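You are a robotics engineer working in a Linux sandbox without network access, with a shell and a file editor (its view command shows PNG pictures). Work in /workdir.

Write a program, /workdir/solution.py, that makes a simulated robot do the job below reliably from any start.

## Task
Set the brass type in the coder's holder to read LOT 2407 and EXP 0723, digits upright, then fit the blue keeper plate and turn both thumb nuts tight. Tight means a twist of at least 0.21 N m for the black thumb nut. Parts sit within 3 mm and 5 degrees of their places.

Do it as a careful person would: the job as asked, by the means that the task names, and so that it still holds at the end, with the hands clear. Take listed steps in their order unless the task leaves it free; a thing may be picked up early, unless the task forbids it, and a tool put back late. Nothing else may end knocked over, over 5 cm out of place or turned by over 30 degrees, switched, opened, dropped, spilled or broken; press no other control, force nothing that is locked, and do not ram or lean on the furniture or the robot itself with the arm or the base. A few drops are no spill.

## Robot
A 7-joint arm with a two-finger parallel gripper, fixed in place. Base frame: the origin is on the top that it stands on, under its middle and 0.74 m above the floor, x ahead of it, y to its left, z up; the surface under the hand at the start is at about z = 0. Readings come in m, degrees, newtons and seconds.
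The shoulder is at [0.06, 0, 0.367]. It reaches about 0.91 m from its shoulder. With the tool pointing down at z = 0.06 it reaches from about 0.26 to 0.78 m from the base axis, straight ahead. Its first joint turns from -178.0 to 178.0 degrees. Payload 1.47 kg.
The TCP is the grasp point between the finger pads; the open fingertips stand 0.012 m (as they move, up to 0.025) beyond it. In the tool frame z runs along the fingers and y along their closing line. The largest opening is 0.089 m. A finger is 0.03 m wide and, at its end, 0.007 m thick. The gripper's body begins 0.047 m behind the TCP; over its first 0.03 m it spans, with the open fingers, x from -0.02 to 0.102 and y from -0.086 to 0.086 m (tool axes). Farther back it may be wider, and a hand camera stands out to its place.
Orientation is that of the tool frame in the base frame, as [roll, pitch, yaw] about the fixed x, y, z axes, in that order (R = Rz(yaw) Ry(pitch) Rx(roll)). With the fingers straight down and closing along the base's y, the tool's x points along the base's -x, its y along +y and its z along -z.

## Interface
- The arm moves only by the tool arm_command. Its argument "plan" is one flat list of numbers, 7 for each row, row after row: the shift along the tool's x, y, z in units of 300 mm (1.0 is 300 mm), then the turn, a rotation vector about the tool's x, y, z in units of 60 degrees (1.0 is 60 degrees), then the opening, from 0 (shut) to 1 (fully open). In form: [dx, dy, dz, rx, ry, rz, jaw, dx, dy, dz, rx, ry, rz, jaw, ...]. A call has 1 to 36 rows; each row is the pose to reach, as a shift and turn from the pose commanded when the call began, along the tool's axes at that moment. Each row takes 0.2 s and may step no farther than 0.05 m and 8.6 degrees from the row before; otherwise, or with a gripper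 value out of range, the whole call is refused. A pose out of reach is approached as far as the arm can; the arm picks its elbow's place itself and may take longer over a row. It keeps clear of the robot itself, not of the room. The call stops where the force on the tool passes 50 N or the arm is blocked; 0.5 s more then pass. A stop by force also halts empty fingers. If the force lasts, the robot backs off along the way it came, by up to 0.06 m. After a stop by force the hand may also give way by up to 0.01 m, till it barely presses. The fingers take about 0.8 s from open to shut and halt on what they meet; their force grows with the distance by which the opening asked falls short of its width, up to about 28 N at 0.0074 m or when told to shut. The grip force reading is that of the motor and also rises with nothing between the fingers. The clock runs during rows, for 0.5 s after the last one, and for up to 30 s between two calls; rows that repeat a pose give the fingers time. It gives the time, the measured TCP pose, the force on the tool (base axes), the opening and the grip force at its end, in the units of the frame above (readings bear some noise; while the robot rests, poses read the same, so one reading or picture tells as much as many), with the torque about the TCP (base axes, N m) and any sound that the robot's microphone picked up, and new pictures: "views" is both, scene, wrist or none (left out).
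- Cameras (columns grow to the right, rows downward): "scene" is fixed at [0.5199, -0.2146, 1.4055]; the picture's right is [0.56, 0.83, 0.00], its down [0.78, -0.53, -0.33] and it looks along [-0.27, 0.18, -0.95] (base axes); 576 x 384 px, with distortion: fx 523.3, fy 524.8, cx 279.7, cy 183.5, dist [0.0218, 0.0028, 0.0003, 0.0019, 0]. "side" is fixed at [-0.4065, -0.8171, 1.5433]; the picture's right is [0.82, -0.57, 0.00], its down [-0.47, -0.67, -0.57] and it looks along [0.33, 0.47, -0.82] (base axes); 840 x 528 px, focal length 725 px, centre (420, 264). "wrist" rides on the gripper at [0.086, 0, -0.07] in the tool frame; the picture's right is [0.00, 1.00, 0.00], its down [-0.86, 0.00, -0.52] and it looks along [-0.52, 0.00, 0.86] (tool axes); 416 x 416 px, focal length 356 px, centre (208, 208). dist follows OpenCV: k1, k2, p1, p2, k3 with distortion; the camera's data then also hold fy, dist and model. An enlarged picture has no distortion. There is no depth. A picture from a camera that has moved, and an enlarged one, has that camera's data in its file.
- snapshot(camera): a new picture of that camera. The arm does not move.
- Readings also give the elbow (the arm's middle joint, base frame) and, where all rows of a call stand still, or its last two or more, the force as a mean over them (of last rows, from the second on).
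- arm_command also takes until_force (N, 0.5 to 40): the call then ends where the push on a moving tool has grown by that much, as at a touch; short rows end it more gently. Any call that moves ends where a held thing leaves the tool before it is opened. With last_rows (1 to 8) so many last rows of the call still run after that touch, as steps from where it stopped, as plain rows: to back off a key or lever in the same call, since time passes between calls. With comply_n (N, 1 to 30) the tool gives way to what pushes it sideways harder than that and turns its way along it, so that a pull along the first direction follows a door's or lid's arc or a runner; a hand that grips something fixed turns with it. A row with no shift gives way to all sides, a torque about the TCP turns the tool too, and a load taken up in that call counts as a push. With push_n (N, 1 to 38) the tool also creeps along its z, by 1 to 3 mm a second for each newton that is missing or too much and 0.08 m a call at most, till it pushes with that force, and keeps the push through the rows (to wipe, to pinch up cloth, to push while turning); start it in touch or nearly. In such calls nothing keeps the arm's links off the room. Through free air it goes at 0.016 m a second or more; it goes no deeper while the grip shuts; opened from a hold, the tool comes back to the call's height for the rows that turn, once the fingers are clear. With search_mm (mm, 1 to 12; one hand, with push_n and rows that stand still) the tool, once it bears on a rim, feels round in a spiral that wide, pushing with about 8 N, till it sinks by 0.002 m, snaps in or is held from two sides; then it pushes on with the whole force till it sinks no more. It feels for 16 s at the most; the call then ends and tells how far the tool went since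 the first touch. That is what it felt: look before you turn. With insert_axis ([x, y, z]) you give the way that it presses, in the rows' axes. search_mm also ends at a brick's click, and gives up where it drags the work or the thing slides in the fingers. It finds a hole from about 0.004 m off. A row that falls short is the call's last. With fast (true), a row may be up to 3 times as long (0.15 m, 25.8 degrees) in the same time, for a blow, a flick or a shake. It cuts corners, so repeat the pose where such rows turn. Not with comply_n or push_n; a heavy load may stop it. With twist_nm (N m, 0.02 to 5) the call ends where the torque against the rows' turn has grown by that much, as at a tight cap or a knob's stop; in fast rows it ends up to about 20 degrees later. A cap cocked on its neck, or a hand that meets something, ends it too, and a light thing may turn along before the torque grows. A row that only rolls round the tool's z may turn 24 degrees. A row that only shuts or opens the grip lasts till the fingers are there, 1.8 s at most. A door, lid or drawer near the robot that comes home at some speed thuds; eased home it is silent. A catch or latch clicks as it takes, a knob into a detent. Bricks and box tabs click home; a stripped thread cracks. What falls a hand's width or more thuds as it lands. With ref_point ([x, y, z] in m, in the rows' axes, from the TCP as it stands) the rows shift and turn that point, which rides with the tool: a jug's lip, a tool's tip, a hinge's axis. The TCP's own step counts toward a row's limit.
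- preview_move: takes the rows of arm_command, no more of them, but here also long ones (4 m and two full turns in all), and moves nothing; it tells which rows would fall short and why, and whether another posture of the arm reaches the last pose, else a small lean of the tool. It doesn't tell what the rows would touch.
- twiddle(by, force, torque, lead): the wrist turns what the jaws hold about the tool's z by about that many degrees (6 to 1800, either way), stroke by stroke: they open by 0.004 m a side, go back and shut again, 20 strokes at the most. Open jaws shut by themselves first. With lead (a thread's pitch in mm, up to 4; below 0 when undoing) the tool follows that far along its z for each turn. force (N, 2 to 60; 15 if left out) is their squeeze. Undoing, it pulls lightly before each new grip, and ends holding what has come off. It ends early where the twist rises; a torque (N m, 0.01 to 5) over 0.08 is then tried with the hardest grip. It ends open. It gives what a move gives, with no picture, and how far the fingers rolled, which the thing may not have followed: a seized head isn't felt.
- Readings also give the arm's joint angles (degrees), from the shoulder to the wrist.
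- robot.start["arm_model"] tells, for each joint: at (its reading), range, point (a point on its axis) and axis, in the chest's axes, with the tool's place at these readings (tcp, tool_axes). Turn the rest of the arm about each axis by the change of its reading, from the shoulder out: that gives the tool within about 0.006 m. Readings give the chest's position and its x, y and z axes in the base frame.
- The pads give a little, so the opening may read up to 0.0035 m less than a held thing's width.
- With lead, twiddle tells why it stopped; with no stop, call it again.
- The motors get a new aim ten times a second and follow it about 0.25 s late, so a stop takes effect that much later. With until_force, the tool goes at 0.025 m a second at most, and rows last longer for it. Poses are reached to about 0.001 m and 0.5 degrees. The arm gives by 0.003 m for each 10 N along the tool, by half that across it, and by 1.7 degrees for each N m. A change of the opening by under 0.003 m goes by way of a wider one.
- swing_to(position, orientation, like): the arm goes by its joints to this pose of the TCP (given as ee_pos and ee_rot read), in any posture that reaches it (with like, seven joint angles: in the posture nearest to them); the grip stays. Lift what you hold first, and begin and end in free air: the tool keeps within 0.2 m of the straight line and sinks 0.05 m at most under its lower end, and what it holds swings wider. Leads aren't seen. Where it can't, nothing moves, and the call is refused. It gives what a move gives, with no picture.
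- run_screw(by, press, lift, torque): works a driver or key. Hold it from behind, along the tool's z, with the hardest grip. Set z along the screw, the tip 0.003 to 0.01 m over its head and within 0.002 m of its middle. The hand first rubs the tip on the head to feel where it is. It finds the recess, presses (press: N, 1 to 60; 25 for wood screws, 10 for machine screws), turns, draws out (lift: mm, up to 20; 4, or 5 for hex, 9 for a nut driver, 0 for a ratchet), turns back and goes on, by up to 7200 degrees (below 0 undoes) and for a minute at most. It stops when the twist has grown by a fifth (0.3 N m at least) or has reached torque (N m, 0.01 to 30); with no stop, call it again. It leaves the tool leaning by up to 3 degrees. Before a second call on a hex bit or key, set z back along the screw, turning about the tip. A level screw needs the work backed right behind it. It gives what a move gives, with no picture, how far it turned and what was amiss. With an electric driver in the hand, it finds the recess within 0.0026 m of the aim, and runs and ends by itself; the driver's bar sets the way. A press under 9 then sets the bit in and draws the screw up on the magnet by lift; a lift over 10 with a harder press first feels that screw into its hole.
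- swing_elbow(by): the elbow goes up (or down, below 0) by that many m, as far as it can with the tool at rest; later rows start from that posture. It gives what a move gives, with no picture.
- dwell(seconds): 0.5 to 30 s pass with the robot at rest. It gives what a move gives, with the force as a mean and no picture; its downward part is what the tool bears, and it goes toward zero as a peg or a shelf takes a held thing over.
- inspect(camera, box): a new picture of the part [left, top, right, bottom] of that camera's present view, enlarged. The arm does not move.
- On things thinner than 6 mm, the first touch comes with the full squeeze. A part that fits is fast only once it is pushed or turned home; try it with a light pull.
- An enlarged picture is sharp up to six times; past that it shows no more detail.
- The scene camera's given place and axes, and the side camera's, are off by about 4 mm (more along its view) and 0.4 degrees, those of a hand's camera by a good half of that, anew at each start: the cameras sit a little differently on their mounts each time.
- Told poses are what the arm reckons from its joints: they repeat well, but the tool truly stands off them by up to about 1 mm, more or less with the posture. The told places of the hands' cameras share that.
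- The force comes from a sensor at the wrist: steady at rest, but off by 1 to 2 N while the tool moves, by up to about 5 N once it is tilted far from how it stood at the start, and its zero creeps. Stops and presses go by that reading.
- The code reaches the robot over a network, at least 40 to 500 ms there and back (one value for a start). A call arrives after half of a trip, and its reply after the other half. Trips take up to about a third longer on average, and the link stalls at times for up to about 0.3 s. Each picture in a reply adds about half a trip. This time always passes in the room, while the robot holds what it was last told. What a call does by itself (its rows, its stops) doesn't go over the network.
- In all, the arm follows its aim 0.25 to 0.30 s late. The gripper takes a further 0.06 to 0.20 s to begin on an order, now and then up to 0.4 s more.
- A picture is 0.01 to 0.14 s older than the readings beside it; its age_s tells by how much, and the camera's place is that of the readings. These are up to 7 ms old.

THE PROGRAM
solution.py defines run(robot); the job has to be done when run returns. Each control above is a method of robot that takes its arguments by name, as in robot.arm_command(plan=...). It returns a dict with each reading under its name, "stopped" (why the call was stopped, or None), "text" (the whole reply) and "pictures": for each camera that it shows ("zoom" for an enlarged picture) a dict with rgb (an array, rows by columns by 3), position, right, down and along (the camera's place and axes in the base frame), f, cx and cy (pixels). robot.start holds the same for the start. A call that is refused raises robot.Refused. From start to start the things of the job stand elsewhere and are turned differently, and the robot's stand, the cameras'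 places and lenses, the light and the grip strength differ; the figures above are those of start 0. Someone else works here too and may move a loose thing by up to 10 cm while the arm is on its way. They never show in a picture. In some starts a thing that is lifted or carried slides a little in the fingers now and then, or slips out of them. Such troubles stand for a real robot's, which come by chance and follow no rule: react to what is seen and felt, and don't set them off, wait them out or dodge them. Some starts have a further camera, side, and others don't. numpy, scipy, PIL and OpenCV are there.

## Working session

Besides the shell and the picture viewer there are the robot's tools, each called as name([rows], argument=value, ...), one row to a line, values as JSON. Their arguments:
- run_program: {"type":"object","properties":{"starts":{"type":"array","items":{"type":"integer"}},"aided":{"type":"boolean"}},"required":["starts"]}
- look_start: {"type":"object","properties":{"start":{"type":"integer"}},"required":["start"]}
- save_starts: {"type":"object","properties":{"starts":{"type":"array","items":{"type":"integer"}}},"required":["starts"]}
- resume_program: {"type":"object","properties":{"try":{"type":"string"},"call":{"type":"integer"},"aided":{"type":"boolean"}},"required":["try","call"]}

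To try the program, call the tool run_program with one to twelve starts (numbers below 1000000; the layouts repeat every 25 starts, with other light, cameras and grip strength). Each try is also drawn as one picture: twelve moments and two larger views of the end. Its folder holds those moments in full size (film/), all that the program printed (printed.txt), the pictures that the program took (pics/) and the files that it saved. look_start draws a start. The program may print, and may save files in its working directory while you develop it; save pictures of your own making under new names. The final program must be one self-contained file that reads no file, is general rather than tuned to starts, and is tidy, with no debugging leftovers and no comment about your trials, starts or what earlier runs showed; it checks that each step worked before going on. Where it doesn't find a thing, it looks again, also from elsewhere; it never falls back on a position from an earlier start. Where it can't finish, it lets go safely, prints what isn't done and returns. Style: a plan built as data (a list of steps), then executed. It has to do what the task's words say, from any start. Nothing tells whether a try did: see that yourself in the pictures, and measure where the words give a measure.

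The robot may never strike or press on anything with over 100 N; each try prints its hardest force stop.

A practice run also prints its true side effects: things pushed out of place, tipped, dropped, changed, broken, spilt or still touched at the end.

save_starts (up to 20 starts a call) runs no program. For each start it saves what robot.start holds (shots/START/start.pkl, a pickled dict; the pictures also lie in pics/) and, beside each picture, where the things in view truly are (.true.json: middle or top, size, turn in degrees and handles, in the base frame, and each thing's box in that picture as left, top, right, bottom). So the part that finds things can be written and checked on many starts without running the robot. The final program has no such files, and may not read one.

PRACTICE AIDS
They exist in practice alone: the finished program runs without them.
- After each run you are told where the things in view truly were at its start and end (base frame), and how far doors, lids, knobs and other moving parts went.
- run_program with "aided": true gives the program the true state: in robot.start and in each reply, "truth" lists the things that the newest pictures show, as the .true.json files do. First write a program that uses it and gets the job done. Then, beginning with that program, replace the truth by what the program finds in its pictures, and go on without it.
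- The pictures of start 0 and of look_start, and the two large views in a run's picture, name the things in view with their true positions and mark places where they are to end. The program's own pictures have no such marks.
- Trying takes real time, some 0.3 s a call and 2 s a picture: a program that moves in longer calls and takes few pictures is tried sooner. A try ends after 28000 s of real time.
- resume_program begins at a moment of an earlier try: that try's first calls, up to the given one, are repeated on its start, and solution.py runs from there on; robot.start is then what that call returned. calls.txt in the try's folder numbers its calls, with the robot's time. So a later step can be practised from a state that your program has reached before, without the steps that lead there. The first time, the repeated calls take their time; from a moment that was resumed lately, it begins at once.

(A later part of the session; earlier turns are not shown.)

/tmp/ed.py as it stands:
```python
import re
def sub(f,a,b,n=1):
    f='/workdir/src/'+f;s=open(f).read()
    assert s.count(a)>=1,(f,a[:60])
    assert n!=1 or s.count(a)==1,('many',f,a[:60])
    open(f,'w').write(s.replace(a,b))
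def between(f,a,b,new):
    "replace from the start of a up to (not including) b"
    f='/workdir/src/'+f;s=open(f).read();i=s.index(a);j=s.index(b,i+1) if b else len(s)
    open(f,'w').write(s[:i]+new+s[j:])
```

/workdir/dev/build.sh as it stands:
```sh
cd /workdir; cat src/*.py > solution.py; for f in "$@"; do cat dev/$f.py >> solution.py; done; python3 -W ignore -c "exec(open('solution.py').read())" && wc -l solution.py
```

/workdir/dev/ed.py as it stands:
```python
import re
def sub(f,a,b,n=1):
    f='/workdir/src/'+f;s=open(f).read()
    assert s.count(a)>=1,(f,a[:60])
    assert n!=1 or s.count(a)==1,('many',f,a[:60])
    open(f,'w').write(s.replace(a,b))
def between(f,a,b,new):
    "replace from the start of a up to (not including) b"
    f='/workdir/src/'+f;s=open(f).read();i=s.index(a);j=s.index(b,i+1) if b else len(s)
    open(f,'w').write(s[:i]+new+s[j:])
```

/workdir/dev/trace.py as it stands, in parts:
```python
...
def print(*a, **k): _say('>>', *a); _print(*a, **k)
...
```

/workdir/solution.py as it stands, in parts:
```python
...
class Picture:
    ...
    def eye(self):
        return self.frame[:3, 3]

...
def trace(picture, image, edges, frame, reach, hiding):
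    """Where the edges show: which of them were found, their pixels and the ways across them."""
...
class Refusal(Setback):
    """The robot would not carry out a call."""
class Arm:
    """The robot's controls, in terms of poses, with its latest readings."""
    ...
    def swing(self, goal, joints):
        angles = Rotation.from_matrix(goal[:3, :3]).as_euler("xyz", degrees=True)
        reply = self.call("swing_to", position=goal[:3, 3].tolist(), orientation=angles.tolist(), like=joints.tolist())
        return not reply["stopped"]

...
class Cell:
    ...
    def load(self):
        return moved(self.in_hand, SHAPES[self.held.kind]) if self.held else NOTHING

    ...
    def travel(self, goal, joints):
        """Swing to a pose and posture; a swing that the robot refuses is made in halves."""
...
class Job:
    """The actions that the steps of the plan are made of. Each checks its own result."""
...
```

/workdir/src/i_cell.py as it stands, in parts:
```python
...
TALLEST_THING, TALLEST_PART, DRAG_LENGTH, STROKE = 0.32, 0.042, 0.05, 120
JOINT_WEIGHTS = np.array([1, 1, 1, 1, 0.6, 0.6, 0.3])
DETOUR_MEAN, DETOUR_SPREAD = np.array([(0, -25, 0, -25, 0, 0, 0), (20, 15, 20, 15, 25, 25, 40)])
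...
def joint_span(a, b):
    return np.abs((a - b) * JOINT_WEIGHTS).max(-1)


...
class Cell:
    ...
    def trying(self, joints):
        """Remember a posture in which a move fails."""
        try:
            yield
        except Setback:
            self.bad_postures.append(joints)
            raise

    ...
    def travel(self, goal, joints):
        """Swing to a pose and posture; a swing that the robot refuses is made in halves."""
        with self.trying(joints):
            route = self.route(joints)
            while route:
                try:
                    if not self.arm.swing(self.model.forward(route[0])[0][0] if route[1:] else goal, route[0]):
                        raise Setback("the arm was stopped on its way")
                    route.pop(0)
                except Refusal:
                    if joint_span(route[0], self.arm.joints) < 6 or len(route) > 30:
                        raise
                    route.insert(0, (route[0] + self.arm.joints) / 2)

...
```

run_program(starts=[1000,1001,1002,1003,1004,1005,1006,1007,1008,1009,1010,1011])

```text
start 1000: the program ran to its end; ended at 1151 s after 730 calls; force stops 0; side effects: none; picture: runs/038_start1000/film.png
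truly, at the start (base frame, m): brass number zero middle [0.384, 0.064, 0.018], turned 18.0 degrees; brass number zero middle [0.428, 0.217, 0.018], turned 39.0 degrees; brass number two middle [0.386, 0.276, 0.018], turned 99.0 degrees; brass number two middle [0.398, 0.136, 0.018], turned 70.0 degrees; brass number three middle [0.297, 0.241, 0.022], turned 91.0 degrees; brass number four middle [0.371, 0.018, 0.018], turned -76.0 degrees; brass number seven middle [0.168, 0.359, 0.018], turned 137.0 degrees; brass number seven middle [0.122, 0.355, 0.018], turned 85.0 degrees; blue keeper plate middle [0.36, -0.331, 0.02], turned -76.0 degrees; black thumb nut middle [0.382, -0.034, 0.01], turned -38.0 degrees; black thumb nut middle [0.106, -0.317, 0.01], turned -41.0 degrees; leaflet middle [0.55, -0.032, 0.133], turned -90.0 degrees
truly, at the end (base frame, m): brass number zero middle [0.299, -0.059, 0.032], turned -90.0 degrees; brass number zero middle [0.251, -0.023, 0.032], turned -90.0 degrees; brass number two middle [0.251, -0.059, 0.032], turned -90.0 degrees; brass number two middle [0.299, -0.023, 0.032], turned -90.0 degrees; brass number three middle [0.251, -0.077, 0.032], turned -90.0 degrees; brass number four middle [0.299, -0.041, 0.032], turned -90.0 degrees; brass number seven middle [0.299, -0.077, 0.032], turned -90.0 degrees; brass number seven middle [0.251, -0.041, 0.032], turned -90.0 degrees; blue keeper plate middle [0.274, -0.05, 0.05], turned -90.0 degrees; black thumb nut middle [0.275, 0.022, 0.047], turned -67.0 degrees; black thumb nut middle [0.275, -0.122, 0.047], turned -83.0 degrees; leaflet middle [0.55, -0.032, 0.133], turned -90.0 degrees; brass number five middle [0.266, 0.15, 0.022], turned -93.0 degrees; brass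 number six middle [0.214, 0.149, 0.022], turned -88.0 degrees; brass number one middle [0.317, 0.198, 0.022], turned -84.0 degrees; brass number eight middle [0.213, 0.195, 0.022], turned -90.0 degrees
Setback (set the 4 in place 2 of LOT): the held thing slipped out of the fingers
Setback (set the 7 in place 2 of EXP): the held thing slipped out of the fingers
Done: the holder reads LOT 2407 and EXP 0723, the plate is on and both nuts are tight.

start 1001: the program ran to its end; ended at 1035 s after 582 calls; force stops 0; side effects: none; picture: runs/038_start1001/film.png
truly, at the start (base frame, m): brass number zero middle [0.255, 0.053, 0.018], turned -46.0 degrees; brass number zero middle [0.619, -0.072, 0.018], turned 99.0 degrees; brass number two middle [0.461, 0.146, 0.018], turned 95.0 degrees; brass number two middle [0.439, 0.243, 0.018], turned 111.0 degrees; brass number three middle [0.255, -0.055, 0.018], turned -81.0 degrees; brass number four middle [0.479, -0.029, 0.022], turned -135.0 degrees; brass number seven middle [0.351, 0.096, 0.022], turned 131.0 degrees; brass number seven middle [0.447, -0.259, 0.018], turned 63.0 degrees; blue keeper plate middle [0.765, -0.407, 0.02], turned 138.0 degrees; black thumb nut middle [0.621, -0.476, 0.01], turned -163.0 degrees; black thumb nut middle [0.551, -0.487, 0.01], turned -12.0 degrees; brass number one middle [0.438, 0.031, 0.022], turned -41.0 degrees; brass number five middle [0.434, -0.038, 0.022], turned -50.0 degrees; blue type tray middle [0.385, 0.011, 0.007], turned -45.0 degrees; brass number eight middle [0.365, -0.042, 0.022], turned -47.0 degrees; brass number six middle [0.397, -0.075, 0.022], turned -45.0 degrees
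truly, at the end (base frame, m): brass number zero middle [0.547, -0.192, 0.032], turned -45.0 degrees; brass number zero middle [0.607, -0.184, 0.032], turned -45.0 degrees; brass number two middle [0.581, -0.158, 0.032], turned -45.0 degrees; brass number two middle [0.573, -0.218, 0.032], turned -45.0 degrees; brass number three middle [0.586, -0.23, 0.032], turned -45.0 degrees; brass number four middle [0.594, -0.171, 0.032], turned -45.0 degrees; brass number seven middle [0.56, -0.205, 0.032], turned -45.0 degrees; brass number seven middle [0.62, -0.197, 0.032], turned -45.0 degrees; blue keeper plate middle [0.584, -0.195, 0.05], turned -45.0 degrees; black thumb nut middle [0.634, -0.245, 0.047], turned -167.0 degrees; black thumb nut middle [0.532, -0.144, 0.047], turned 144.0 degrees; leaflet middle [0.751, 0.031, 0.133], turned -48.0 degrees; brass number five middle [0.434, -0.038, 0.022], turned -50.0 degrees; brass number six middle [0.397, -0.075, 0.022], turned -45.0 degrees; brass number eight middle [0.365, -0.042, 0.022], turned -47.0 degrees; brass number one middle [0.438, 0.031, 0.022], turned -41.0 degrees
Setback (tighten the left thumb nut): the nut is not in the fingers
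Done: the holder reads LOT 2407 and EXP 0723, the plate is on and both nuts are tight.

start 1002: the program ran to its end; ended at 1141 s after 602 calls; force stops 0; side effects: none; picture: runs/038_start1002/film.png
truly, at the start (base frame, m): brass number zero middle [0.668, -0.354, 0.018], turned -23.0 degrees; brass number zero middle [0.606, -0.332, 0.018], turned 95.0 degrees; brass number two middle [0.364, -0.178, 0.018], turned 89.0 degrees; brass number two middle [0.741, -0.35, 0.018], turned 127.0 degrees; brass number three middle [0.522, -0.209, 0.022], turned -163.0 degrees; brass number four middle [0.246, -0.431, 0.018], turned 38.0 degrees; brass number seven middle [0.801, -0.157, 0.018], turned 78.0 degrees; brass number seven middle [0.358, -0.399, 0.018], turned 139.0 degrees; blue keeper plate middle [0.009, -0.258, 0.02], turned -141.0 degrees; black thumb nut middle [0.202, -0.135, 0.01], turned -33.0 degrees; black thumb nut middle [0.25, -0.371, 0.01], turned 22.0 degrees; brass number six middle [0.52, -0.123, 0.022], turned -168.0 degrees; brass number eight middle [0.565, -0.113, 0.022], turned -170.0 degrees; brass number five middle [0.53, -0.174, 0.022], turned -173.0 degrees; blue type tray middle [0.598, -0.16, 0.007], turned -168.0 degrees; brass number one middle [0.586, -0.215, 0.022], turned -164.0 degrees
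truly, at the end (base frame, m): brass number zero middle [0.377, -0.251, 0.032], turned -180.0 degrees; brass number zero middle [0.341, -0.299, 0.032], turned 179.0 degrees; brass number two middle [0.377, -0.299, 0.032], turned 180.0 degrees; brass number two middle [0.341, -0.251, 0.032], turned 180.0 degrees; brass number three middle [0.323, -0.251, 0.032], turned 180.0 degrees; brass number four middle [0.359, -0.299, 0.032], turned 180.0 degrees; brass number seven middle [0.359, -0.251, 0.032], turned 180.0 degrees; brass number seven middle [0.323, -0.299, 0.032], turned 180.0 degrees; blue keeper plate middle [0.349, -0.275, 0.05], turned 0.0 degrees; black thumb nut middle [0.278, -0.275, 0.047], turned -81.0 degrees; black thumb nut middle [0.422, -0.275, 0.047], turned 105.0 degrees; leaflet middle [0.293, -0.561, 0.133], turned -179.0 degrees; brass number five middle [0.53, -0.174, 0.022], turned -173.0 degrees; brass number six middle [0.52, -0.123, 0.022], turned -168.0 degrees; brass number one middle [0.586, -0.215, 0.022], turned -164.0 degrees; brass number eight middle [0.565, -0.113, 0.022], turned -170.0 degrees
Done: the holder reads LOT 2407 and EXP 0723, the plate is on and both nuts are tight.

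start 1003: the program ran to its end; ended at 1140 s after 670 calls; force stops 0; side effects: none; picture: runs/038_start1003/film.png
truly, at the start (base frame, m): brass number zero middle [0.42, -0.168, 0.018], turned 158.0 degrees; brass number two middle [0.418, 0.177, 0.018], turned 12.0 degrees; brass number two middle [0.169, 0.023, 0.018], turned -108.0 degrees; brass number three middle [0.356, 0.204, 0.022], turned -54.0 degrees; brass number four middle [0.31, 0.301, 0.018], turned 144.0 degrees; brass number seven middle [0.424, -0.019, 0.018], turned 178.0 degrees; brass number seven middle [0.156, -0.044, 0.018], turned -33.0 degrees; blue keeper plate middle [0.483, -0.453, 0.02], turned -173.0 degrees; black thumb nut middle [0.18, -0.445, 0.01], turned 30.0 degrees; black thumb nut middle [0.116, -0.298, 0.01], turned -149.0 degrees; brass number one middle [0.368, 0.132, 0.022], turned -83.0 degrees; leaflet middle [0.562, -0.134, 0.133], turned -88.0 degrees; brass number five middle [0.319, 0.083, 0.022], turned -92.0 degrees; blue type tray middle [0.315, 0.152, 0.007], turned -87.0 degrees; brass number eight middle [0.265, 0.127, 0.022], turned -89.0 degrees; brass number six middle [0.267, 0.081, 0.022], turned -87.0 degrees
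truly, at the end (base frame, m): brass number zero middle [0.299, -0.159, 0.032], turned -90.0 degrees; brass number zero middle [0.251, -0.123, 0.032], turned -90.0 degrees; brass number two middle [0.251, -0.159, 0.032], turned -90.0 degrees; brass number two middle [0.299, -0.123, 0.032], turned -90.0 degrees; brass number three middle [0.251, -0.177, 0.032], turned -90.0 degrees; brass number four middle [0.299, -0.141, 0.032], turned -90.0 degrees; brass number seven middle [0.299, -0.177, 0.032], turned -90.0 degrees; brass number seven middle [0.251, -0.141, 0.032], turned -90.0 degrees; blue keeper plate middle [0.275, -0.151, 0.05], turned 90.0 degrees; black thumb nut middle [0.275, -0.222, 0.047], turned 1.0 degrees; black thumb nut middle [0.275, -0.078, 0.047], turned 143.0 degrees; leaflet middle [0.562, -0.134, 0.133], turned -88.0 degrees; brass number six middle [0.267, 0.081, 0.022], turned -87.0 degrees; brass number five middle [0.319, 0.083, 0.022], turned -92.0 degrees; brass number eight middle [0.265, 0.127, 0.022], turned -89.0 degrees; brass number one middle [0.368, 0.132, 0.022], turned -83.0 degrees
Setback (make room to take the 0 in place 3 of LOT): the type is not quite where it was
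Done: the holder reads LOT 2407 and EXP 0723, the plate is on and both nuts are tight.

start 1004: the program ran to its end; ended at 1134 s after 585 calls; force stops 0; side effects: none; picture: runs/038_start1004/film.png
truly, at the start (base frame, m): brass number zero middle [0.421, 0.022, 0.018], turned 21.0 degrees; brass number zero middle [0.235, 0.231, 0.022], turned -93.0 degrees; brass number two middle [0.123, 0.312, 0.018], turned -16.0 degrees; brass number two middle [0.336, 0.138, 0.022], turned -98.0 degrees; brass number three middle [0.31, 0.424, 0.018], turned 10.0 degrees; brass number four middle [0.377, 0.027, 0.018], turned -46.0 degrees; brass number seven middle [0.394, 0.412, 0.018], turned 30.0 degrees; brass number seven middle [0.408, 0.14, 0.018], turned 41.0 degrees; blue keeper plate middle [0.222, -0.412, 0.02], turned 29.0 degrees; black thumb nut middle [0.097, -0.287, 0.01], turned 29.0 degrees; black thumb nut middle [0.381, -0.159, 0.01], turned -20.0 degrees; leaflet middle [0.547, 0.085, 0.133], turned -90.0 degrees; brass number five middle [0.284, 0.146, 0.022], turned -93.0 degrees; brass number one middle [0.335, 0.194, 0.022], turned -84.0 degrees; brass number six middle [0.232, 0.145, 0.022], turned -88.0 degrees; blue type tray middle [0.282, 0.215, 0.007], turned -88.0 degrees
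truly, at the end (base frame, m): brass number zero middle [0.299, -0.059, 0.032], turned -90.0 degrees; brass number zero middle [0.251, -0.023, 0.032], turned -90.0 degrees; brass number two middle [0.251, -0.059, 0.032], turned -90.0 degrees; brass number two middle [0.299, -0.023, 0.032], turned -90.0 degrees; brass number three middle [0.251, -0.077, 0.032], turned -90.0 degrees; brass number four middle [0.299, -0.041, 0.032], turned -90.0 degrees; brass number seven middle [0.251, -0.041, 0.032], turned -90.0 degrees; brass number seven middle [0.299, -0.077, 0.032], turned -90.0 degrees; blue keeper plate middle [0.275, -0.051, 0.05], turned 90.0 degrees; black thumb nut middle [0.275, -0.122, 0.047], turned 30.0 degrees; black thumb nut middle [0.275, 0.022, 0.047], turned -5.0 degrees; brass number five middle [0.284, 0.146, 0.022], turned -93.0 degrees; brass number six middle [0.232, 0.145, 0.022], turned -88.0 degrees; leaflet middle [0.547, 0.085, 0.133], turned -90.0 degrees; brass number eight middle [0.231, 0.191, 0.022], turned -90.0 degrees; brass number one middle [0.335, 0.194, 0.022], turned -84.0 degrees
Setback (set the 3 in place 4 of EXP): the type is not in the fingers
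Done: the holder reads LOT 2407 and EXP 0723, the plate is on and both nuts are tight.

start 1005: the program did not end by itself; ended at 36283 s after 56904 calls; force stops 0; side effects: none; picture: runs/038_start1005/film.png
truly, at the start (base frame, m): brass number zero middle [0.737, -0.337, 0.018], turned 45.0 degrees; brass number zero middle [0.441, -0.324, 0.022], turned 105.0 degrees; brass number two middle [0.67, -0.146, 0.018], turned 16.0 degrees; brass number two middle [0.498, -0.421, 0.018], turned 73.0 degrees; brass number three middle [0.547, -0.428, 0.018], turned 97.0 degrees; brass number four middle [0.262, -0.408, 0.018], turned -107.0 degrees; brass number seven middle [0.597, -0.13, 0.018], turned 37.0 degrees; brass number seven middle [0.354, -0.386, 0.018], turned -118.0 degrees; blue keeper plate middle [-0.001, -0.318, 0.02], turned -42.0 degrees; black thumb nut middle [0.202, -0.019, 0.01], turned 52.0 degrees; black thumb nut middle [0.127, -0.194, 0.01], turned 69.0 degrees; brass number five middle [0.462, -0.269, 0.022], turned 177.0 degrees; brass number six middle [0.46, -0.217, 0.022], turned -178.0 degrees; brass number eight middle [0.506, -0.215, 0.022], turned -180.0 degrees; brass number one middle [0.51, -0.319, 0.022], turned -174.0 degrees; blue type tray middle [0.531, -0.266, 0.007], turned -178.0 degrees
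truly, at the end (base frame, m): brass number zero middle [0.737, -0.337, 0.018], turned 45.0 degrees; brass number zero middle [0.441, -0.324, 0.022], turned 105.0 degrees; brass number two middle [0.67, -0.146, 0.018], turned 16.0 degrees; brass number two middle [0.498, -0.421, 0.018], turned 73.0 degrees; brass number three middle [0.547, -0.428, 0.018], turned 97.0 degrees; brass number four middle [0.262, -0.408, 0.018], turned -107.0 degrees; brass number seven middle [0.597, -0.13, 0.018], turned 37.0 degrees; brass number seven middle [0.354, -0.386, 0.018], turned -118.0 degrees; blue keeper plate middle [-0.001, -0.318, 0.02], turned -42.0 degrees; black thumb nut middle [0.202, -0.019, 0.01], turned 52.0 degrees; black thumb nut middle [0.127, -0.194, 0.01], turned 69.0 degrees; brass number six middle [0.46, -0.217, 0.022], turned -178.0 degrees; brass number five middle [0.462, -0.269, 0.022], turned 177.0 degrees; brass number eight middle [0.506, -0.215, 0.022], turned -180.0 degrees; blue type tray middle [0.531, -0.266, 0.007], turned -178.0 degrees; brass number one middle [0.51, -0.319, 0.022], turned -174.0 degrees

start 1006: the program ran to its end; ended at 990 s after 622 calls; force stops 0; side effects: none; picture: runs/038_start1006/film.png
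truly, at the start (base frame, m): brass number zero middle [0.224, 0.713, 0.018], turned 22.0 degrees; brass number zero middle [0.405, 0.6, 0.018], turned -117.0 degrees; brass number two middle [0.378, 0.201, 0.018], turned 69.0 degrees; brass number two middle [0.092, 0.582, 0.018], turned -92.0 degrees; brass number three middle [0.135, 0.316, 0.018], turned 60.0 degrees; brass number four middle [0.368, 0.266, 0.018], turned 157.0 degrees; brass number seven middle [0.422, 0.307, 0.018], turned -92.0 degrees; brass number seven middle [0.417, 0.381, 0.018], turned 29.0 degrees; blue keeper plate middle [0.312, -0.082, 0.02], turned 152.0 degrees; black thumb nut middle [0.35, 0.073, 0.01], turned 60.0 degrees; black thumb nut middle [0.214, 0.032, 0.01], turned 69.0 degrees; brass number six middle [0.228, 0.466, 0.022], turned -90.0 degrees; brass number eight middle [0.228, 0.512, 0.022], turned -92.0 degrees; brass number five middle [0.28, 0.466, 0.022], turned -95.0 degrees; blue type tray middle [0.28, 0.535, 0.007], turned -90.0 degrees; brass number one middle [0.332, 0.512, 0.022], turned -86.0 degrees
truly, at the end (base frame, m): brass number zero middle [0.251, 0.277, 0.032], turned -90.0 degrees; brass number zero middle [0.299, 0.241, 0.032], turned -90.0 degrees; brass number two middle [0.299, 0.277, 0.032], turned -90.0 degrees; brass number two middle [0.251, 0.241, 0.032], turned -90.0 degrees; brass number three middle [0.251, 0.223, 0.032], turned -90.0 degrees; brass number four middle [0.299, 0.259, 0.032], turned -90.0 degrees; brass number seven middle [0.299, 0.223, 0.032], turned -90.0 degrees; brass number seven middle [0.251, 0.259, 0.032], turned -90.0 degrees; blue keeper plate middle [0.276, 0.249, 0.05], turned -90.0 degrees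; black thumb nut middle [0.275, 0.322, 0.047], turned 7.0 degrees; black thumb nut middle [0.275, 0.178, 0.047], turned 1.0 degrees; leaflet middle [0.557, 0.291, 0.133], turned -87.0 degrees; brass number five middle [0.28, 0.466, 0.022], turned -95.0 degrees; brass number six middle [0.228, 0.466, 0.022], turned -90.0 degrees; brass number eight middle [0.228, 0.512, 0.022], turned -92.0 degrees; brass number one middle [0.332, 0.512, 0.022], turned -86.0 degrees
Setback (fit the keeper plate): the plate is not in the fingers
Done: the holder reads LOT 2407 and EXP 0723, the plate is on and both nuts are tight.

start 1007: the program ran to its end; ended at 986 s after 602 calls; force stops 0; side effects: none; picture: runs/038_start1007/film.png
truly, at the start (base frame, m): brass number zero middle [0.77, 0.102, 0.018], turned -107.0 degrees; brass number zero middle [0.685, 0.186, 0.018], turned 16.0 degrees; brass number two middle [0.683, 0.133, 0.018], turned -61.0 degrees; brass number two middle [0.826, 0.147, 0.018], turned 144.0 degrees; brass number three middle [0.612, 0.281, 0.022], turned -24.0 degrees; brass number four middle [0.52, -0.061, 0.018], turned 112.0 degrees; brass number seven middle [0.617, 0.379, 0.022], turned -93.0 degrees; brass number seven middle [0.758, 0.371, 0.018], turned -93.0 degrees; blue keeper plate middle [0.186, -0.297, 0.02], turned -68.0 degrees; black thumb nut middle [0.218, -0.025, 0.01], turned 124.0 degrees; black thumb nut middle [0.358, 0.101, 0.01], turned -50.0 degrees; leaflet middle [0.631, -0.146, 0.133], turned -138.0 degrees; brass number five middle [0.529, 0.246, 0.022], turned -137.0 degrees; brass number one middle [0.598, 0.245, 0.022], turned -128.0 degrees; brass number six middle [0.49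, 0.281, 0.022], turned -132.0 degrees
truly, at the end (base frame, m): brass number zero middle [0.444, 0.089, 0.032], turned -135.0 degrees; brass number zero middle [0.453, 0.029, 0.032], turned -135.0 degrees; brass number two middle [0.478, 0.055, 0.032], turned -135.0 degrees; brass number two middle [0.418, 0.063, 0.032], turned -135.0 degrees; brass number three middle [0.406, 0.051, 0.032], turned -135.0 degrees; brass number four middle [0.465, 0.042, 0.032], turned -135.0 degrees; brass number seven middle [0.44, 0.017, 0.032], turned -135.0 degrees; brass number seven middle [0.431, 0.076, 0.032], turned -135.0 degrees; blue keeper plate middle [0.442, 0.052, 0.05], turned 45.0 degrees; black thumb nut middle [0.391, 0.002, 0.047], turned -158.0 degrees; black thumb nut middle [0.493, 0.104, 0.047], turned -27.0 degrees; leaflet middle [0.631, -0.146, 0.133], turned -138.0 degrees; brass number five middle [0.529, 0.246, 0.022], turned -137.0 degrees; brass number six middle [0.49, 0.281, 0.022], turned -132.0 degrees; brass number one middle [0.598, 0.245, 0.022], turned -128.0 degrees; brass number eight middle [0.522, 0.315, 0.022], turned -134.0 degrees
Done: the holder reads LOT 2407 and EXP 0723, the plate is on and both nuts are tight.

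start 1008: the program ran to its end; ended at 1032 s after 572 calls; force stops 0; side effects: none; picture: runs/038_start1008/film.png
truly, at the start (base frame, m): brass number zero middle [0.214, 0.279, 0.018], turned 104.0 degrees; brass number zero middle [0.196, -0.061, 0.018], turned 110.0 degrees; brass number two middle [0.38, -0.171, 0.018], turned -128.0 degrees; brass number two middle [0.405, 0.192, 0.018], turned 119.0 degrees; brass number three middle [0.306, 0.001, 0.018], turned 101.0 degrees; brass number four middle [0.215, 0.185, 0.022], turned -56.0 degrees; brass number seven middle [0.486, 0.179, 0.018], turned -131.0 degrees; brass number seven middle [0.404, -0.075, 0.018], turned -20.0 degrees; blue keeper plate middle [0.299, -0.497, 0.02], turned 112.0 degrees; black thumb nut middle [0.368, -0.283, 0.01], turned 147.0 degrees; black thumb nut middle [0.167, -0.471, 0.01], turned 23.0 degrees; leaflet middle [0.541, -0.2, 0.133], turned -87.0 degrees
truly, at the end (base frame, m): brass number zero middle [0.251, -0.123, 0.032], turned -90.0 degrees; brass number zero middle [0.299, -0.159, 0.032], turned -90.0 degrees; brass number two middle [0.299, -0.123, 0.032], turned -90.0 degrees; brass number two middle [0.251, -0.159, 0.032], turned -90.0 degrees; brass number three middle [0.251, -0.177, 0.032], turned -90.0 degrees; brass number four middle [0.299, -0.141, 0.032], turned -90.0 degrees; brass number seven middle [0.251, -0.141, 0.032], turned -90.0 degrees; brass number seven middle [0.299, -0.177, 0.032], turned -89.0 degrees; blue keeper plate middle [0.274, -0.149, 0.05], turned 90.0 degrees; black thumb nut middle [0.275, -0.078, 0.047], turned 97.0 degrees; black thumb nut middle [0.275, -0.222, 0.047], turned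 12.0 degrees; leaflet middle [0.541, -0.2, 0.133], turned -87.0 degrees; brass number five middle [0.28, 0.066, 0.022], turned -95.0 degrees; brass number six middle [0.228, 0.066, 0.022], turned -90.0 degrees; brass number eight middle [0.228, 0.112, 0.022], turned -92.0 degrees; brass number one middle [0.332, 0.112, 0.022], turned -86.0 degrees
Done: the holder reads LOT 2407 and EXP 0723, the plate is on and both nuts are tight.

start 1009: the program ran to its end; ended at 1012 s after 640 calls; force stops 0; side effects: none; picture: runs/038_start1009/film.png
truly, at the start (base frame, m): brass number zero middle [0.647, 0.172, 0.022], turned -65.0 degrees; brass number zero middle [0.563, -0.017, 0.018], turned -121.0 degrees; brass number two middle [0.658, 0.448, 0.018], turned -125.0 degrees; brass number two middle [0.603, 0.177, 0.022], turned 84.0 degrees; brass number three middle [0.477, 0.236, 0.018], turned -94.0 degrees; brass number four middle [0.852, 0.255, 0.018], turned 36.0 degrees; brass number seven middle [0.648, 0.093, 0.018], turned -153.0 degrees; brass number seven middle [0.574, 0.053, 0.018], turned 151.0 degrees; blue keeper plate middle [0.326, -0.274, 0.02], turned 16.0 degrees; black thumb nut middle [0.172, -0.007, 0.01], turned -106.0 degrees; black thumb nut middle [0.257, -0.123, 0.01], turned -60.0 degrees; leaflet middle [0.658, -0.123, 0.133], turned -138.0 degrees; brass number five middle [0.593, 0.221, 0.022], turned -140.0 degrees; brass number six middle [0.556, 0.257, 0.022], turned -135.0 degrees; brass number one middle [0.662, 0.216, 0.022], turned -131.0 degrees; brass number eight middle [0.588, 0.29, 0.022], turned -137.0 degrees
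truly, at the end (base frame, m): brass number zero middle [0.444, 0.089, 0.032], turned -135.0 degrees; brass number zero middle [0.452, 0.03, 0.032], turned -135.0 degrees; brass number two middle [0.419, 0.064, 0.032], turned -135.0 degrees; brass number two middle [0.478, 0.055, 0.032], turned -135.0 degrees; brass number three middle [0.406, 0.051, 0.032], turned -135.0 degrees; brass number four middle [0.465, 0.042, 0.032], turned -135.0 degrees; brass number seven middle [0.431, 0.076, 0.032], turned -135.0 degrees; brass number seven middle [0.44, 0.017, 0.032], turned -135.0 degrees; blue keeper plate middle [0.441, 0.052, 0.05], turned -135.0 degrees; black thumb nut middle [0.391, 0.002, 0.047], turned -161.0 degrees; black thumb nut middle [0.493, 0.104, 0.047], turned 148.0 degrees; leaflet middle [0.658, -0.123, 0.133], turned -138.0 degrees; brass number five middle [0.593, 0.221, 0.022], turned -140.0 degrees; brass number six middle [0.556, 0.257, 0.022], turned -135.0 degrees; brass number one middle [0.662, 0.216, 0.022], turned -131.0 degrees; brass number eight middle [0.588, 0.29, 0.022], turned -137.0 degrees
Done: the holder reads LOT 2407 and EXP 0723, the plate is on and both nuts are tight.

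start 1010: the program ran to its end; ended at 1005 s after 568 calls; force stops 0; side effects: none; picture: runs/038_start1010/film.png
truly, at the start (base frame, m): brass number zero middle [0.258, 0.275, 0.018], turned 155.0 degrees; brass number zero middle [0.49, 0.042, 0.018], turned 161.0 degrees; brass number two middle [0.378, 0.187, 0.018], turned -75.0 degrees; brass number two middle [0.03, 0.273, 0.018], turned -163.0 degrees; brass number three middle [0.462, 0.109, 0.018], turned -140.0 degrees; brass number four middle [0.245, 0.37, 0.018], turned -55.0 degrees; brass number seven middle [0.326, 0.248, 0.018], turned 157.0 degrees; brass number seven middle [0.304, 0.353, 0.018], turned 158.0 degrees; blue keeper plate middle [0.675, -0.13, 0.02], turned -175.0 degrees; black thumb nut middle [0.324, -0.166, 0.01], turned -148.0 degrees; black thumb nut middle [0.469, -0.312, 0.01], turned -153.0 degrees; leaflet middle [0.553, 0.22, 0.133], turned -43.0 degrees; brass number five middle [0.239, 0.154, 0.022], turned -44.0 degrees; brass number six middle [0.206, 0.114, 0.022], turned -39.0 degrees; brass number one middle [0.237, 0.223, 0.022], turned -35.0 degrees; brass number eight middle [0.171, 0.143, 0.022], turned -41.0 degrees
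truly, at the end (base frame, m): brass number zero middle [0.335, 0.02, 0.032], turned -46.0 degrees; brass number zero middle [0.395, 0.029, 0.032], turned -45.0 degrees; brass number two middle [0.369, 0.054, 0.032], turned -44.0 degrees; brass number two middle [0.36, -0.005, 0.032], turned -45.0 degrees; brass number three middle [0.373, -0.018, 0.032], turned -44.0 degrees; brass number four middle [0.382, 0.041, 0.032], turned -46.0 degrees; brass number seven middle [0.407, 0.015, 0.032], turned -45.0 degrees; brass number seven middle [0.348, 0.007, 0.032], turned -45.0 degrees; blue keeper plate middle [0.372, 0.017, 0.05], turned 135.0 degrees; black thumb nut middle [0.32, 0.069, 0.047], turned 87.0 degrees; black thumb nut middle [0.422, -0.033, 0.047], turned -30.0 degrees; leaflet middle [0.553, 0.22, 0.133], turned -43.0 degrees; brass number six middle [0.206, 0.114, 0.022], turned -39.0 degrees; brass number five middle [0.239, 0.154, 0.022], turned -44.0 degrees; brass number eight middle [0.171, 0.143, 0.022], turned -41.0 degrees; brass number one middle [0.237, 0.223, 0.022], turned -35.0 degrees
Setback (make room to take the 2 in place 1 of LOT): the type is not quite where it was
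Setback (fit the keeper plate): the plate is not in the fingers
Done: the holder reads LOT 2407 and EXP 0723, the plate is on and both nuts are tight.

start 1011: the program ran to its end; ended at 1064 s after 648 calls; force stops 0; side effects: none; picture: runs/038_start1011/film.png
truly, at the start (base frame, m): brass number zero middle [0.163, 0.358, 0.018], turned 87.0 degrees; brass number zero middle [0.418, 0.149, 0.018], turned -86.0 degrees; brass number two middle [0.404, 0.029, 0.018], turned 40.0 degrees; brass number two middle [0.169, 0.086, 0.018], turned -146.0 degrees; brass number three middle [0.402, 0.067, 0.018], turned -3.0 degrees; brass number four middle [0.398, 0.284, 0.018], turned 49.0 degrees; brass number seven middle [0.443, 0.346, 0.018], turned 126.0 degrees; brass number seven middle [0.407, 0.223, 0.018], turned 100.0 degrees; blue keeper plate middle [0.428, -0.332, 0.02], turned 117.0 degrees; black thumb nut middle [0.282, -0.242, 0.01], turned 90.0 degrees; black thumb nut middle [0.117, -0.348, 0.01], turned -1.0 degrees; brass number eight middle [0.228, 0.212, 0.022], turned -92.0 degrees; brass number one middle [0.332, 0.212, 0.022], turned -86.0 degrees; brass number five middle [0.28, 0.166, 0.022], turned -95.0 degrees; brass number six middle [0.228, 0.166, 0.022], turned -90.0 degrees; blue type tray middle [0.28, 0.235, 0.007], turned -90.0 degrees
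truly, at the end (base frame, m): brass number zero middle [0.251, -0.023, 0.032], turned -90.0 degrees; brass number zero middle [0.299, -0.059, 0.032], turned -90.0 degrees; brass number two middle [0.299, -0.023, 0.032], turned -91.0 degrees; brass number two middle [0.251, -0.059, 0.032], turned -90.0 degrees; brass number three middle [0.251, -0.077, 0.032], turned -90.0 degrees; brass number four middle [0.299, -0.041, 0.032], turned -90.0 degrees; brass number seven middle [0.251, -0.041, 0.032], turned -90.0 degrees; brass number seven middle [0.299, -0.077, 0.032], turned -90.0 degrees; blue keeper plate middle [0.275, -0.051, 0.05], turned 90.0 degrees; black thumb nut middle [0.275, 0.022, 0.047], turned -87.0 degrees; black thumb nut middle [0.275, -0.122, 0.047], turned -130.0 degrees; leaflet middle [0.554, 0.027, 0.133], turned -93.0 degrees; brass number five middle [0.28, 0.166, 0.022], turned -95.0 degrees; brass number six middle [0.228, 0.166, 0.022], turned -90.0 degrees; brass number eight middle [0.228, 0.212, 0.022], turned -92.0 degrees; brass number one middle [0.332, 0.212, 0.022], turned -86.0 degrees
Setback (tighten the left thumb nut): the held thing slipped out of the fingers
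Done: the holder reads LOT 2407 and EXP 0723, the plate is on and both nuts are tight.
```

```bash
cd /workdir; f=runs/038_start1005; awk '{printf "%s:%s ", $1, $4}' $f/calls.txt | head -c 1500; echo; tail -12 $f/calls.txt; cat $f/printed.txt | head -5; ls $f/pics | wc -l; ls $f/pics | sed -n '60,70p'; ls $f/pics | tail -6
```

```text
1:arm_command 2:swing_to 3:swing_to 4:arm_command 5:snapshot 6:swing_to 7:snapshot 8:swing_to 9:snapshot 10:swing_to 11:snapshot 12:swing_to 13:snapshot 14:swing_to 15:snapshot 16:swing_to 17:snapshot 18:swing_to 19:swing_to 20:inspect 21:swing_to 22:swing_to 23:inspect 24:swing_to 25:inspect 26:swing_to 27:swing_to 28:inspect 29:swing_to 30:inspect 31:swing_to 32:snapshot 33:inspect 34:inspect 35:inspect 36:swing_to 37:snapshot 38:inspect 39:inspect 40:inspect 41:inspect 42:inspect 43:inspect 44:swing_to 45:snapshot 46:inspect 47:inspect 48:swing_to 49:snapshot 50:inspect 51:swing_to 52:snapshot 53:inspect 54:inspect 55:swing_to 56:swing_to 57:swing_to 58:swing_to 59:swing_to 60:swing_to 61:swing_to 62:swing_to 63:swing_to 64:swing_to 65:swing_to 66:swing_to 67:swing_to 68:swing_to 69:swing_to 70:swing_to 71:swing_to 72:swing_to 73:swing_to 74:swing_to 75:swing_to 76:swing_to 77:swing_to 78:swing_to 79:swing_to 80:swing_to 81:swing_to 82:swing_to 83:swing_to 84:swing_to 85:swing_to 86:swing_to 87:swing_to 88:swing_to 89:swing_to 90:swing_to 91:swing_to 92:swing_to 93:swing_to 94:swing_to 95:swing_to 96:swing_to 97:swing_to 98:swing_to 99:swing_to 100:swing_to 101:swing_to 102:swing_to 103:swing_to 104:swing_to 105:swing_to 106:swing_to 107:swing_to 108:swing_to 109:swing_to 110:swing_to 111:swing_to 112:swing_to 113:swing_to 114:swing_to 115:swing_to 116:swing_to 117:swing_to 118:swing_to 119:swing_to 120:swing_to 121:swing_to 122:swing_to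 123:swing_to 124:swing_to 125:swing
28469 36269.0 s swing_to
28470 36270.2 s swing_to
28471 36271.5 s swing_to
28472 36272.8 s swing_to
28473 36274.0 s swing_to
28474 36275.3 s swing_to
28475 36276.6 s swing_to
28476 36277.9 s swing_to
28477 36279.2 s swing_to
28478 36280.4 s swing_to
28479 36281.7 s swing_to
28480 36283.0 s swing_to
68
060_wrist.png
061_zoom.json
061_zoom.png
064_wrist.json
064_wrist.png
065_zoom.json
065_zoom.png
066_zoom.json
066_zoom.png
064_wrist.json
064_wrist.png
065_zoom.json
065_zoom.png
066_zoom.json
066_zoom.png
```

```bash
cd /workdir; cat > /tmp/e.py <<'EOF'
exec(open('/workdir/dev/ed.py').read())
sub('i_cell.py','''        """Swing to a pose and posture; a swing that the robot refuses is made in halves."""
        with self.trying(joints):
            route = self.route(joints)
''','''        """Swing to a pose and posture; a swing that the robot refuses is made in halves, but only so often."""
        with self.trying(joints):
            route, refusals = self.route(joints), 0
''')
sub('i_cell.py','''                    if joint_span(route[0], self.arm.joints) < 6 or len(route) > 30:
''','''                    refusals += 1
                    if joint_span(route[0], self.arm.joints) < 6 or refusals > MOST_REFUSALS:
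''')
sub('i_cell.py','''JOINT_WEIGHTS = np''','''MOST_REFUSALS = 20
JOINT_WEIGHTS = np''')
EOF
python3 /tmp/e.py; sh dev/build.sh; cp solution.py dev/final_v2.py; cat > dev/cap.py <<'EOF'

_T0 = _time.time(); _c3 = Arm.call
def _capped(s, control, **k):
    if _time.time() - _T0 > 230: raise RuntimeError('time cap')
    return _c3(s, control, **k)
Arm.call = _capped
EOF
sh dev/build.sh trace cap; wc -l runs/038_*/calls.txt | awk '{printf "%s ", $1}'
```

```text
2023 solution.py
2104 solution.py
725 581 599 664 578 28480 620 601 569 637 568 633 35255 
```

run_program(starts=[1005], aided=true)

```text
start 1005: the program ran to its end; ended at 181 s after 107 calls; force stops 0; side effects: cd slug4 is still touched; picture: runs/039_start1005/film.png
truly, at the start (base frame, m): brass number zero middle [0.737, -0.337, 0.018], turned 45.0 degrees; brass number zero middle [0.441, -0.324, 0.022], turned 105.0 degrees; brass number two middle [0.67, -0.146, 0.018], turned 16.0 degrees; brass number two middle [0.498, -0.421, 0.018], turned 73.0 degrees; brass number three middle [0.547, -0.428, 0.018], turned 97.0 degrees; brass number four middle [0.262, -0.408, 0.018], turned -107.0 degrees; brass number seven middle [0.597, -0.13, 0.018], turned 37.0 degrees; brass number seven middle [0.354, -0.386, 0.018], turned -118.0 degrees; blue keeper plate middle [-0.001, -0.318, 0.02], turned -42.0 degrees; black thumb nut middle [0.202, -0.019, 0.01], turned 52.0 degrees; black thumb nut middle [0.127, -0.194, 0.01], turned 69.0 degrees; brass number five middle [0.462, -0.269, 0.022], turned 177.0 degrees; brass number six middle [0.46, -0.217, 0.022], turned -178.0 degrees; brass number eight middle [0.506, -0.215, 0.022], turned -180.0 degrees; brass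 number one middle [0.51, -0.319, 0.022], turned -174.0 degrees; blue type tray middle [0.531, -0.266, 0.007], turned -178.0 degrees
truly, at the end (base frame, m): brass number zero middle [0.661, -0.053, 0.018], turned -90.0 degrees; brass number zero middle [0.441, -0.324, 0.022], turned 105.0 degrees; brass number two middle [0.67, -0.146, 0.018], turned 16.0 degrees; brass number two middle [0.277, -0.299, 0.032], turned 180.0 degrees; brass number three middle [0.547, -0.428, 0.018], turned 97.0 degrees; brass number four middle [0.262, -0.408, 0.018], turned -107.0 degrees; brass number seven middle [0.597, -0.13, 0.018], turned 37.0 degrees; brass number seven middle [0.354, -0.386, 0.018], turned -118.0 degrees; blue keeper plate middle [-0.001, -0.318, 0.02], turned -42.0 degrees; black thumb nut middle [0.202, -0.019, 0.01], turned 52.0 degrees; black thumb nut middle [0.127, -0.194, 0.01], turned 69.0 degrees; brass number five middle [0.462, -0.269, 0.022], turned 177.0 degrees; brass number six middle [0.46, -0.217, 0.022], turned -178.0 degrees; brass number one middle [0.51, -0.319, 0.022], turned -174.0 degrees; brass number eight middle [0.506, -0.215, 0.022], turned -180.0 degrees; leaflet middle [0.233, -0.56, 0.133], turned 180.0 degrees
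Traceback (most recent call last):
  File "solution.py", line 2094, in run
    try: _run(robot)
         ~~~~^^^^^^^
  File "solution.py", line 2019, in run
    if not carry_out(job, step):
           ~~~~~~~~~^^^^^^^^^^^
  File "solution.py", line 2090, in carry_out
    return _oc(job, step)
  File "solution.py", line 2009, in carry_out
    step.action(job, *step.parts)
    ~~~~~~~~~~~^^^^^^^^^^^^^^^^^^
  File "solution.py", line 1873, in fit
    arm.slide(raised(arm.tool, -max(self.height_over(seat), 0)), stride=0.002, until_force=6)
    ~~~~~~~~~^^^^^^^^^^^^^^^^^^^^^^^^^^^^^^^^^^^^^^^^^^^^^^^^^^^^^^^^^^^^^^^^^^^^^^^^^^^^^^^^
  File "solution.py", line 935, in slide
    return not self.rows([nudge(values * (k + 1) / count) for k in range(count)], **options)["stopped"]
               ~~~~~~~~~^^^^^^^^^^^^^^^^^^^^^^^^^^^^^^^^^^^^^^^^^^^^^^^^^^^^^^^^^^^^^^^^^^^^
  File "solution.py", line 927, in rows
    return self.call("arm_command", plan=np.ravel(plan).tolist(), **options)
           ~~~~~~~~~^^^^^^^^^^^^^^^^^^^^^^^^^^^^^^^^^^^^^^^^^^^^^^^^^^^^^^^^
  File "solution.py", line 2102, in _capped
    if _time.time() - _T0 > 230: raise RuntimeError('time cap')
                                 ^^^^^^^^^^^^^^^^^^^^^^^^^^^^^^
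RuntimeError: time cap

end; real 233 cpu 17 pics 45
```

```bash
cd /workdir; cp dev/final_v2.py solution.py; f=runs/039_start1005/trace.txt; grep -c RAISED $f; grep "RAISED\|off by" $f | head -8 | cut -c1-330; grep -v "RAISED\|off by" $f | cut -c1-200 | head -40
```

```text
0
61s #37 swing off by 9 [-60.  -2.  20. 133.   1.  27.  -1.] [-51.  -2.  11. 133.   0.  28.   0.]
0s #0 == find the holder and the parts
50s #30 calibrated [ 250.  -274.8   -0.1] y-179.5 l0.0 mount [ 1.7 -0.8 -4. ] r[-0.2  0.4 -0. ]
85s #59 study type [ 495.4 -419.7   18. ] [('t', '2', array([ 498.6, -421.4,   17. ]), [0.0, 0.0, 1.0])] pic 32
90s #62 study nut [205.8 -18.5  18. ] [('n', None, array([201.9, -19.5,   8.1]), [-0.0, -0.0, 1.0])] pic 33
90s #62 things h [ 250 -275]; w [ 252 -818]; l [ 233 -564]; t [ 532 -263]; p [   2 -319]; t7 [ 352 -386]; t0 [ 438 -324]; t4 [ 260 -408]; t3 [ 547 -428]; t1 [ 509 -319]; t5 [ 461 -269]; t8 [ 505 -215]
90s #62 == make room to take the 2 in place 1 of LOT
90s #62 == make room to take the 4 in place 2 of LOT
90s #62 == make room to take the 0 in place 3 of LOT
105s #69 confirm type 0 0 [ 2.1 -0.9  0. ] r[0.  0.  0.4]
114s #74 took type 0 True (170, 'aside', 'awk', np.int64(0)) w 0.014 q5 -8
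126s #80 == make room to take the 7 in place 4 of LOT
129s #87 review [657.8 -52.5  18. ] [('t', '2', 0), ('t', '7', 0), ('t', '0', 0)]
129s #87 == make room to take the 0 in place 1 of EXP
129s #87 == make room to take the 7 in place 2 of EXP
129s #87 == make room to take the 2 in place 3 of EXP
129s #87 == make room to take the 3 in place 4 of EXP
129s #87 == set the 2 in place 1 of LOT
139s #92 confirm type 2 2 [0.4 0.5 0. ] r[0.  0.  0.3]
150s #99 took type 2 True (180, '', 'awk', np.int64(0)) w 0.014 q5 -1
156s #102   holder [0.5 0.3 0.1] r[-0.  0. -0.]
156s #103   measure type 2 [-0.9 -0.3 -1.7] r[-0.   0.1  0.5] pic 44
163s #106   pressed [-0.8 -0.1 12.8] r[-0.   0.1 -0.1] F [0.4, 0.2, -0.5] [0.0, 0.02, 0.01] q5 2
181s #107 CALL arm_command search  [] F [4.3, 1.3, 3.7] [0.01, -0.12, 0.1] w 0.014 None [ 268.9 -299.    60.1] y179.8 l179.8 [-50  19  -4 150   7  11 120]
181s #107 >> Traceback (most recent call last):
  File "solution.py", line 2094, in run
    try: _run(robot)
         ~~~~^^^^^^^
  File "solution.py", line 2019, in run
    if not carry_out(job, step):
           ~~~~~~~~~^^^^^^^^^^^
  File "solution.py", line 2090, in carry_out
    return _oc(job, step)
  File "solution.py", line 2009, in carry_out
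    step.action(job, *step.parts)
    ~~~~~~~~~~~^^^^^^^^^^^^^^^^^^
  File "solution.py", line 1873, in fit
    arm.slide(raised(arm.tool, -max(self.height_over(seat), 0)), stride=0.002, until_force=6)
    ~~~~~~~~~^^^^^^^^^^^^^^^^^^^^^^^^^^^^^^^^^^^^^^^^^^^^^^^^^^^^^^^^^^^^^^^^^^^^^^^^^^^^^^^^
  File "solution.py", line 935, in slide
    return not self.rows([nudge(values * (k + 1) / count) for k in range(count)], **options)["stopped"]
```

```bash
cd /workdir; sh dev/build.sh; cmp solution.py dev/final_v2.py && echo same; diff dev/final_v1.py solution.py; cat > /tmp/t.py <<'EOF'
import pickle, sys, numpy as np
sys.path.insert(0, '/workdir')
import solution as S
class R: start = pickle.load(open('/workdir/shots/5/start.pkl', 'rb'))
def trial(swing):
    job = S.Job(R()); cell, arm = job.cell, job.arm; n = [0]; goal = arm.joints + 40
    cell.route = lambda end: [end]
    def counted(tool, joints):
        n[0] += 1; assert n[0] < 500; return swing(arm, joints)
    arm.swing = counted
    try: cell.travel(np.eye(4), goal); out = 'arrived'
    except S.Setback as e: out = f'setback {e}'
    print(out, n[0], 'calls; bad postures', len(cell.bad_postures))
def stuck(arm, joints):
    if S.joint_span(joints, arm.joints) > 25: raise S.Refusal('refused')
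    return True
def halves(arm, joints):
    if S.joint_span(joints, arm.joints) > 12: raise S.Refusal('refused')
    arm.joints = joints; return True
trial(stuck); trial(halves)
EOF
timeout 60 python3 -W ignore /tmp/t.py; grep -c "_time\|trace.txt\|pickle\|truth" solution.py; tail -9 solution.py
```

```text
2023 solution.py
same
977a978
> MOST_REFUSALS = 20
1186c1187
<         """Swing to a pose and posture; a swing that the robot refuses is made in halves."""
---
>         """Swing to a pose and posture; a swing that the robot refuses is made in halves, but only so often."""
1188c1189
<             route = self.route(joints)
---
>             route, refusals = self.route(joints), 0
1195c1196,1197
<                     if joint_span(route[0], self.arm.joints) < 6 or len(route) > 30:
---
>                     refusals += 1
>                     if joint_span(route[0], self.arm.joints) < 6 or refusals > MOST_REFUSALS:
setback refused 41 calls; bad postures 1
arrived 7 calls; bad postures 0
0

def run(robot):
    job = Job(robot)
    for index, step in enumerate(PLAN):
        if not carry_out(job, step):
            job.let_go()
            print("Not done:", "; ".join(left.name for left in PLAN[index:]))
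            return
    print(f"Done: the holder reads LOT {LOT} and EXP {EXP}, the plate is on and both nuts are tight.")
```

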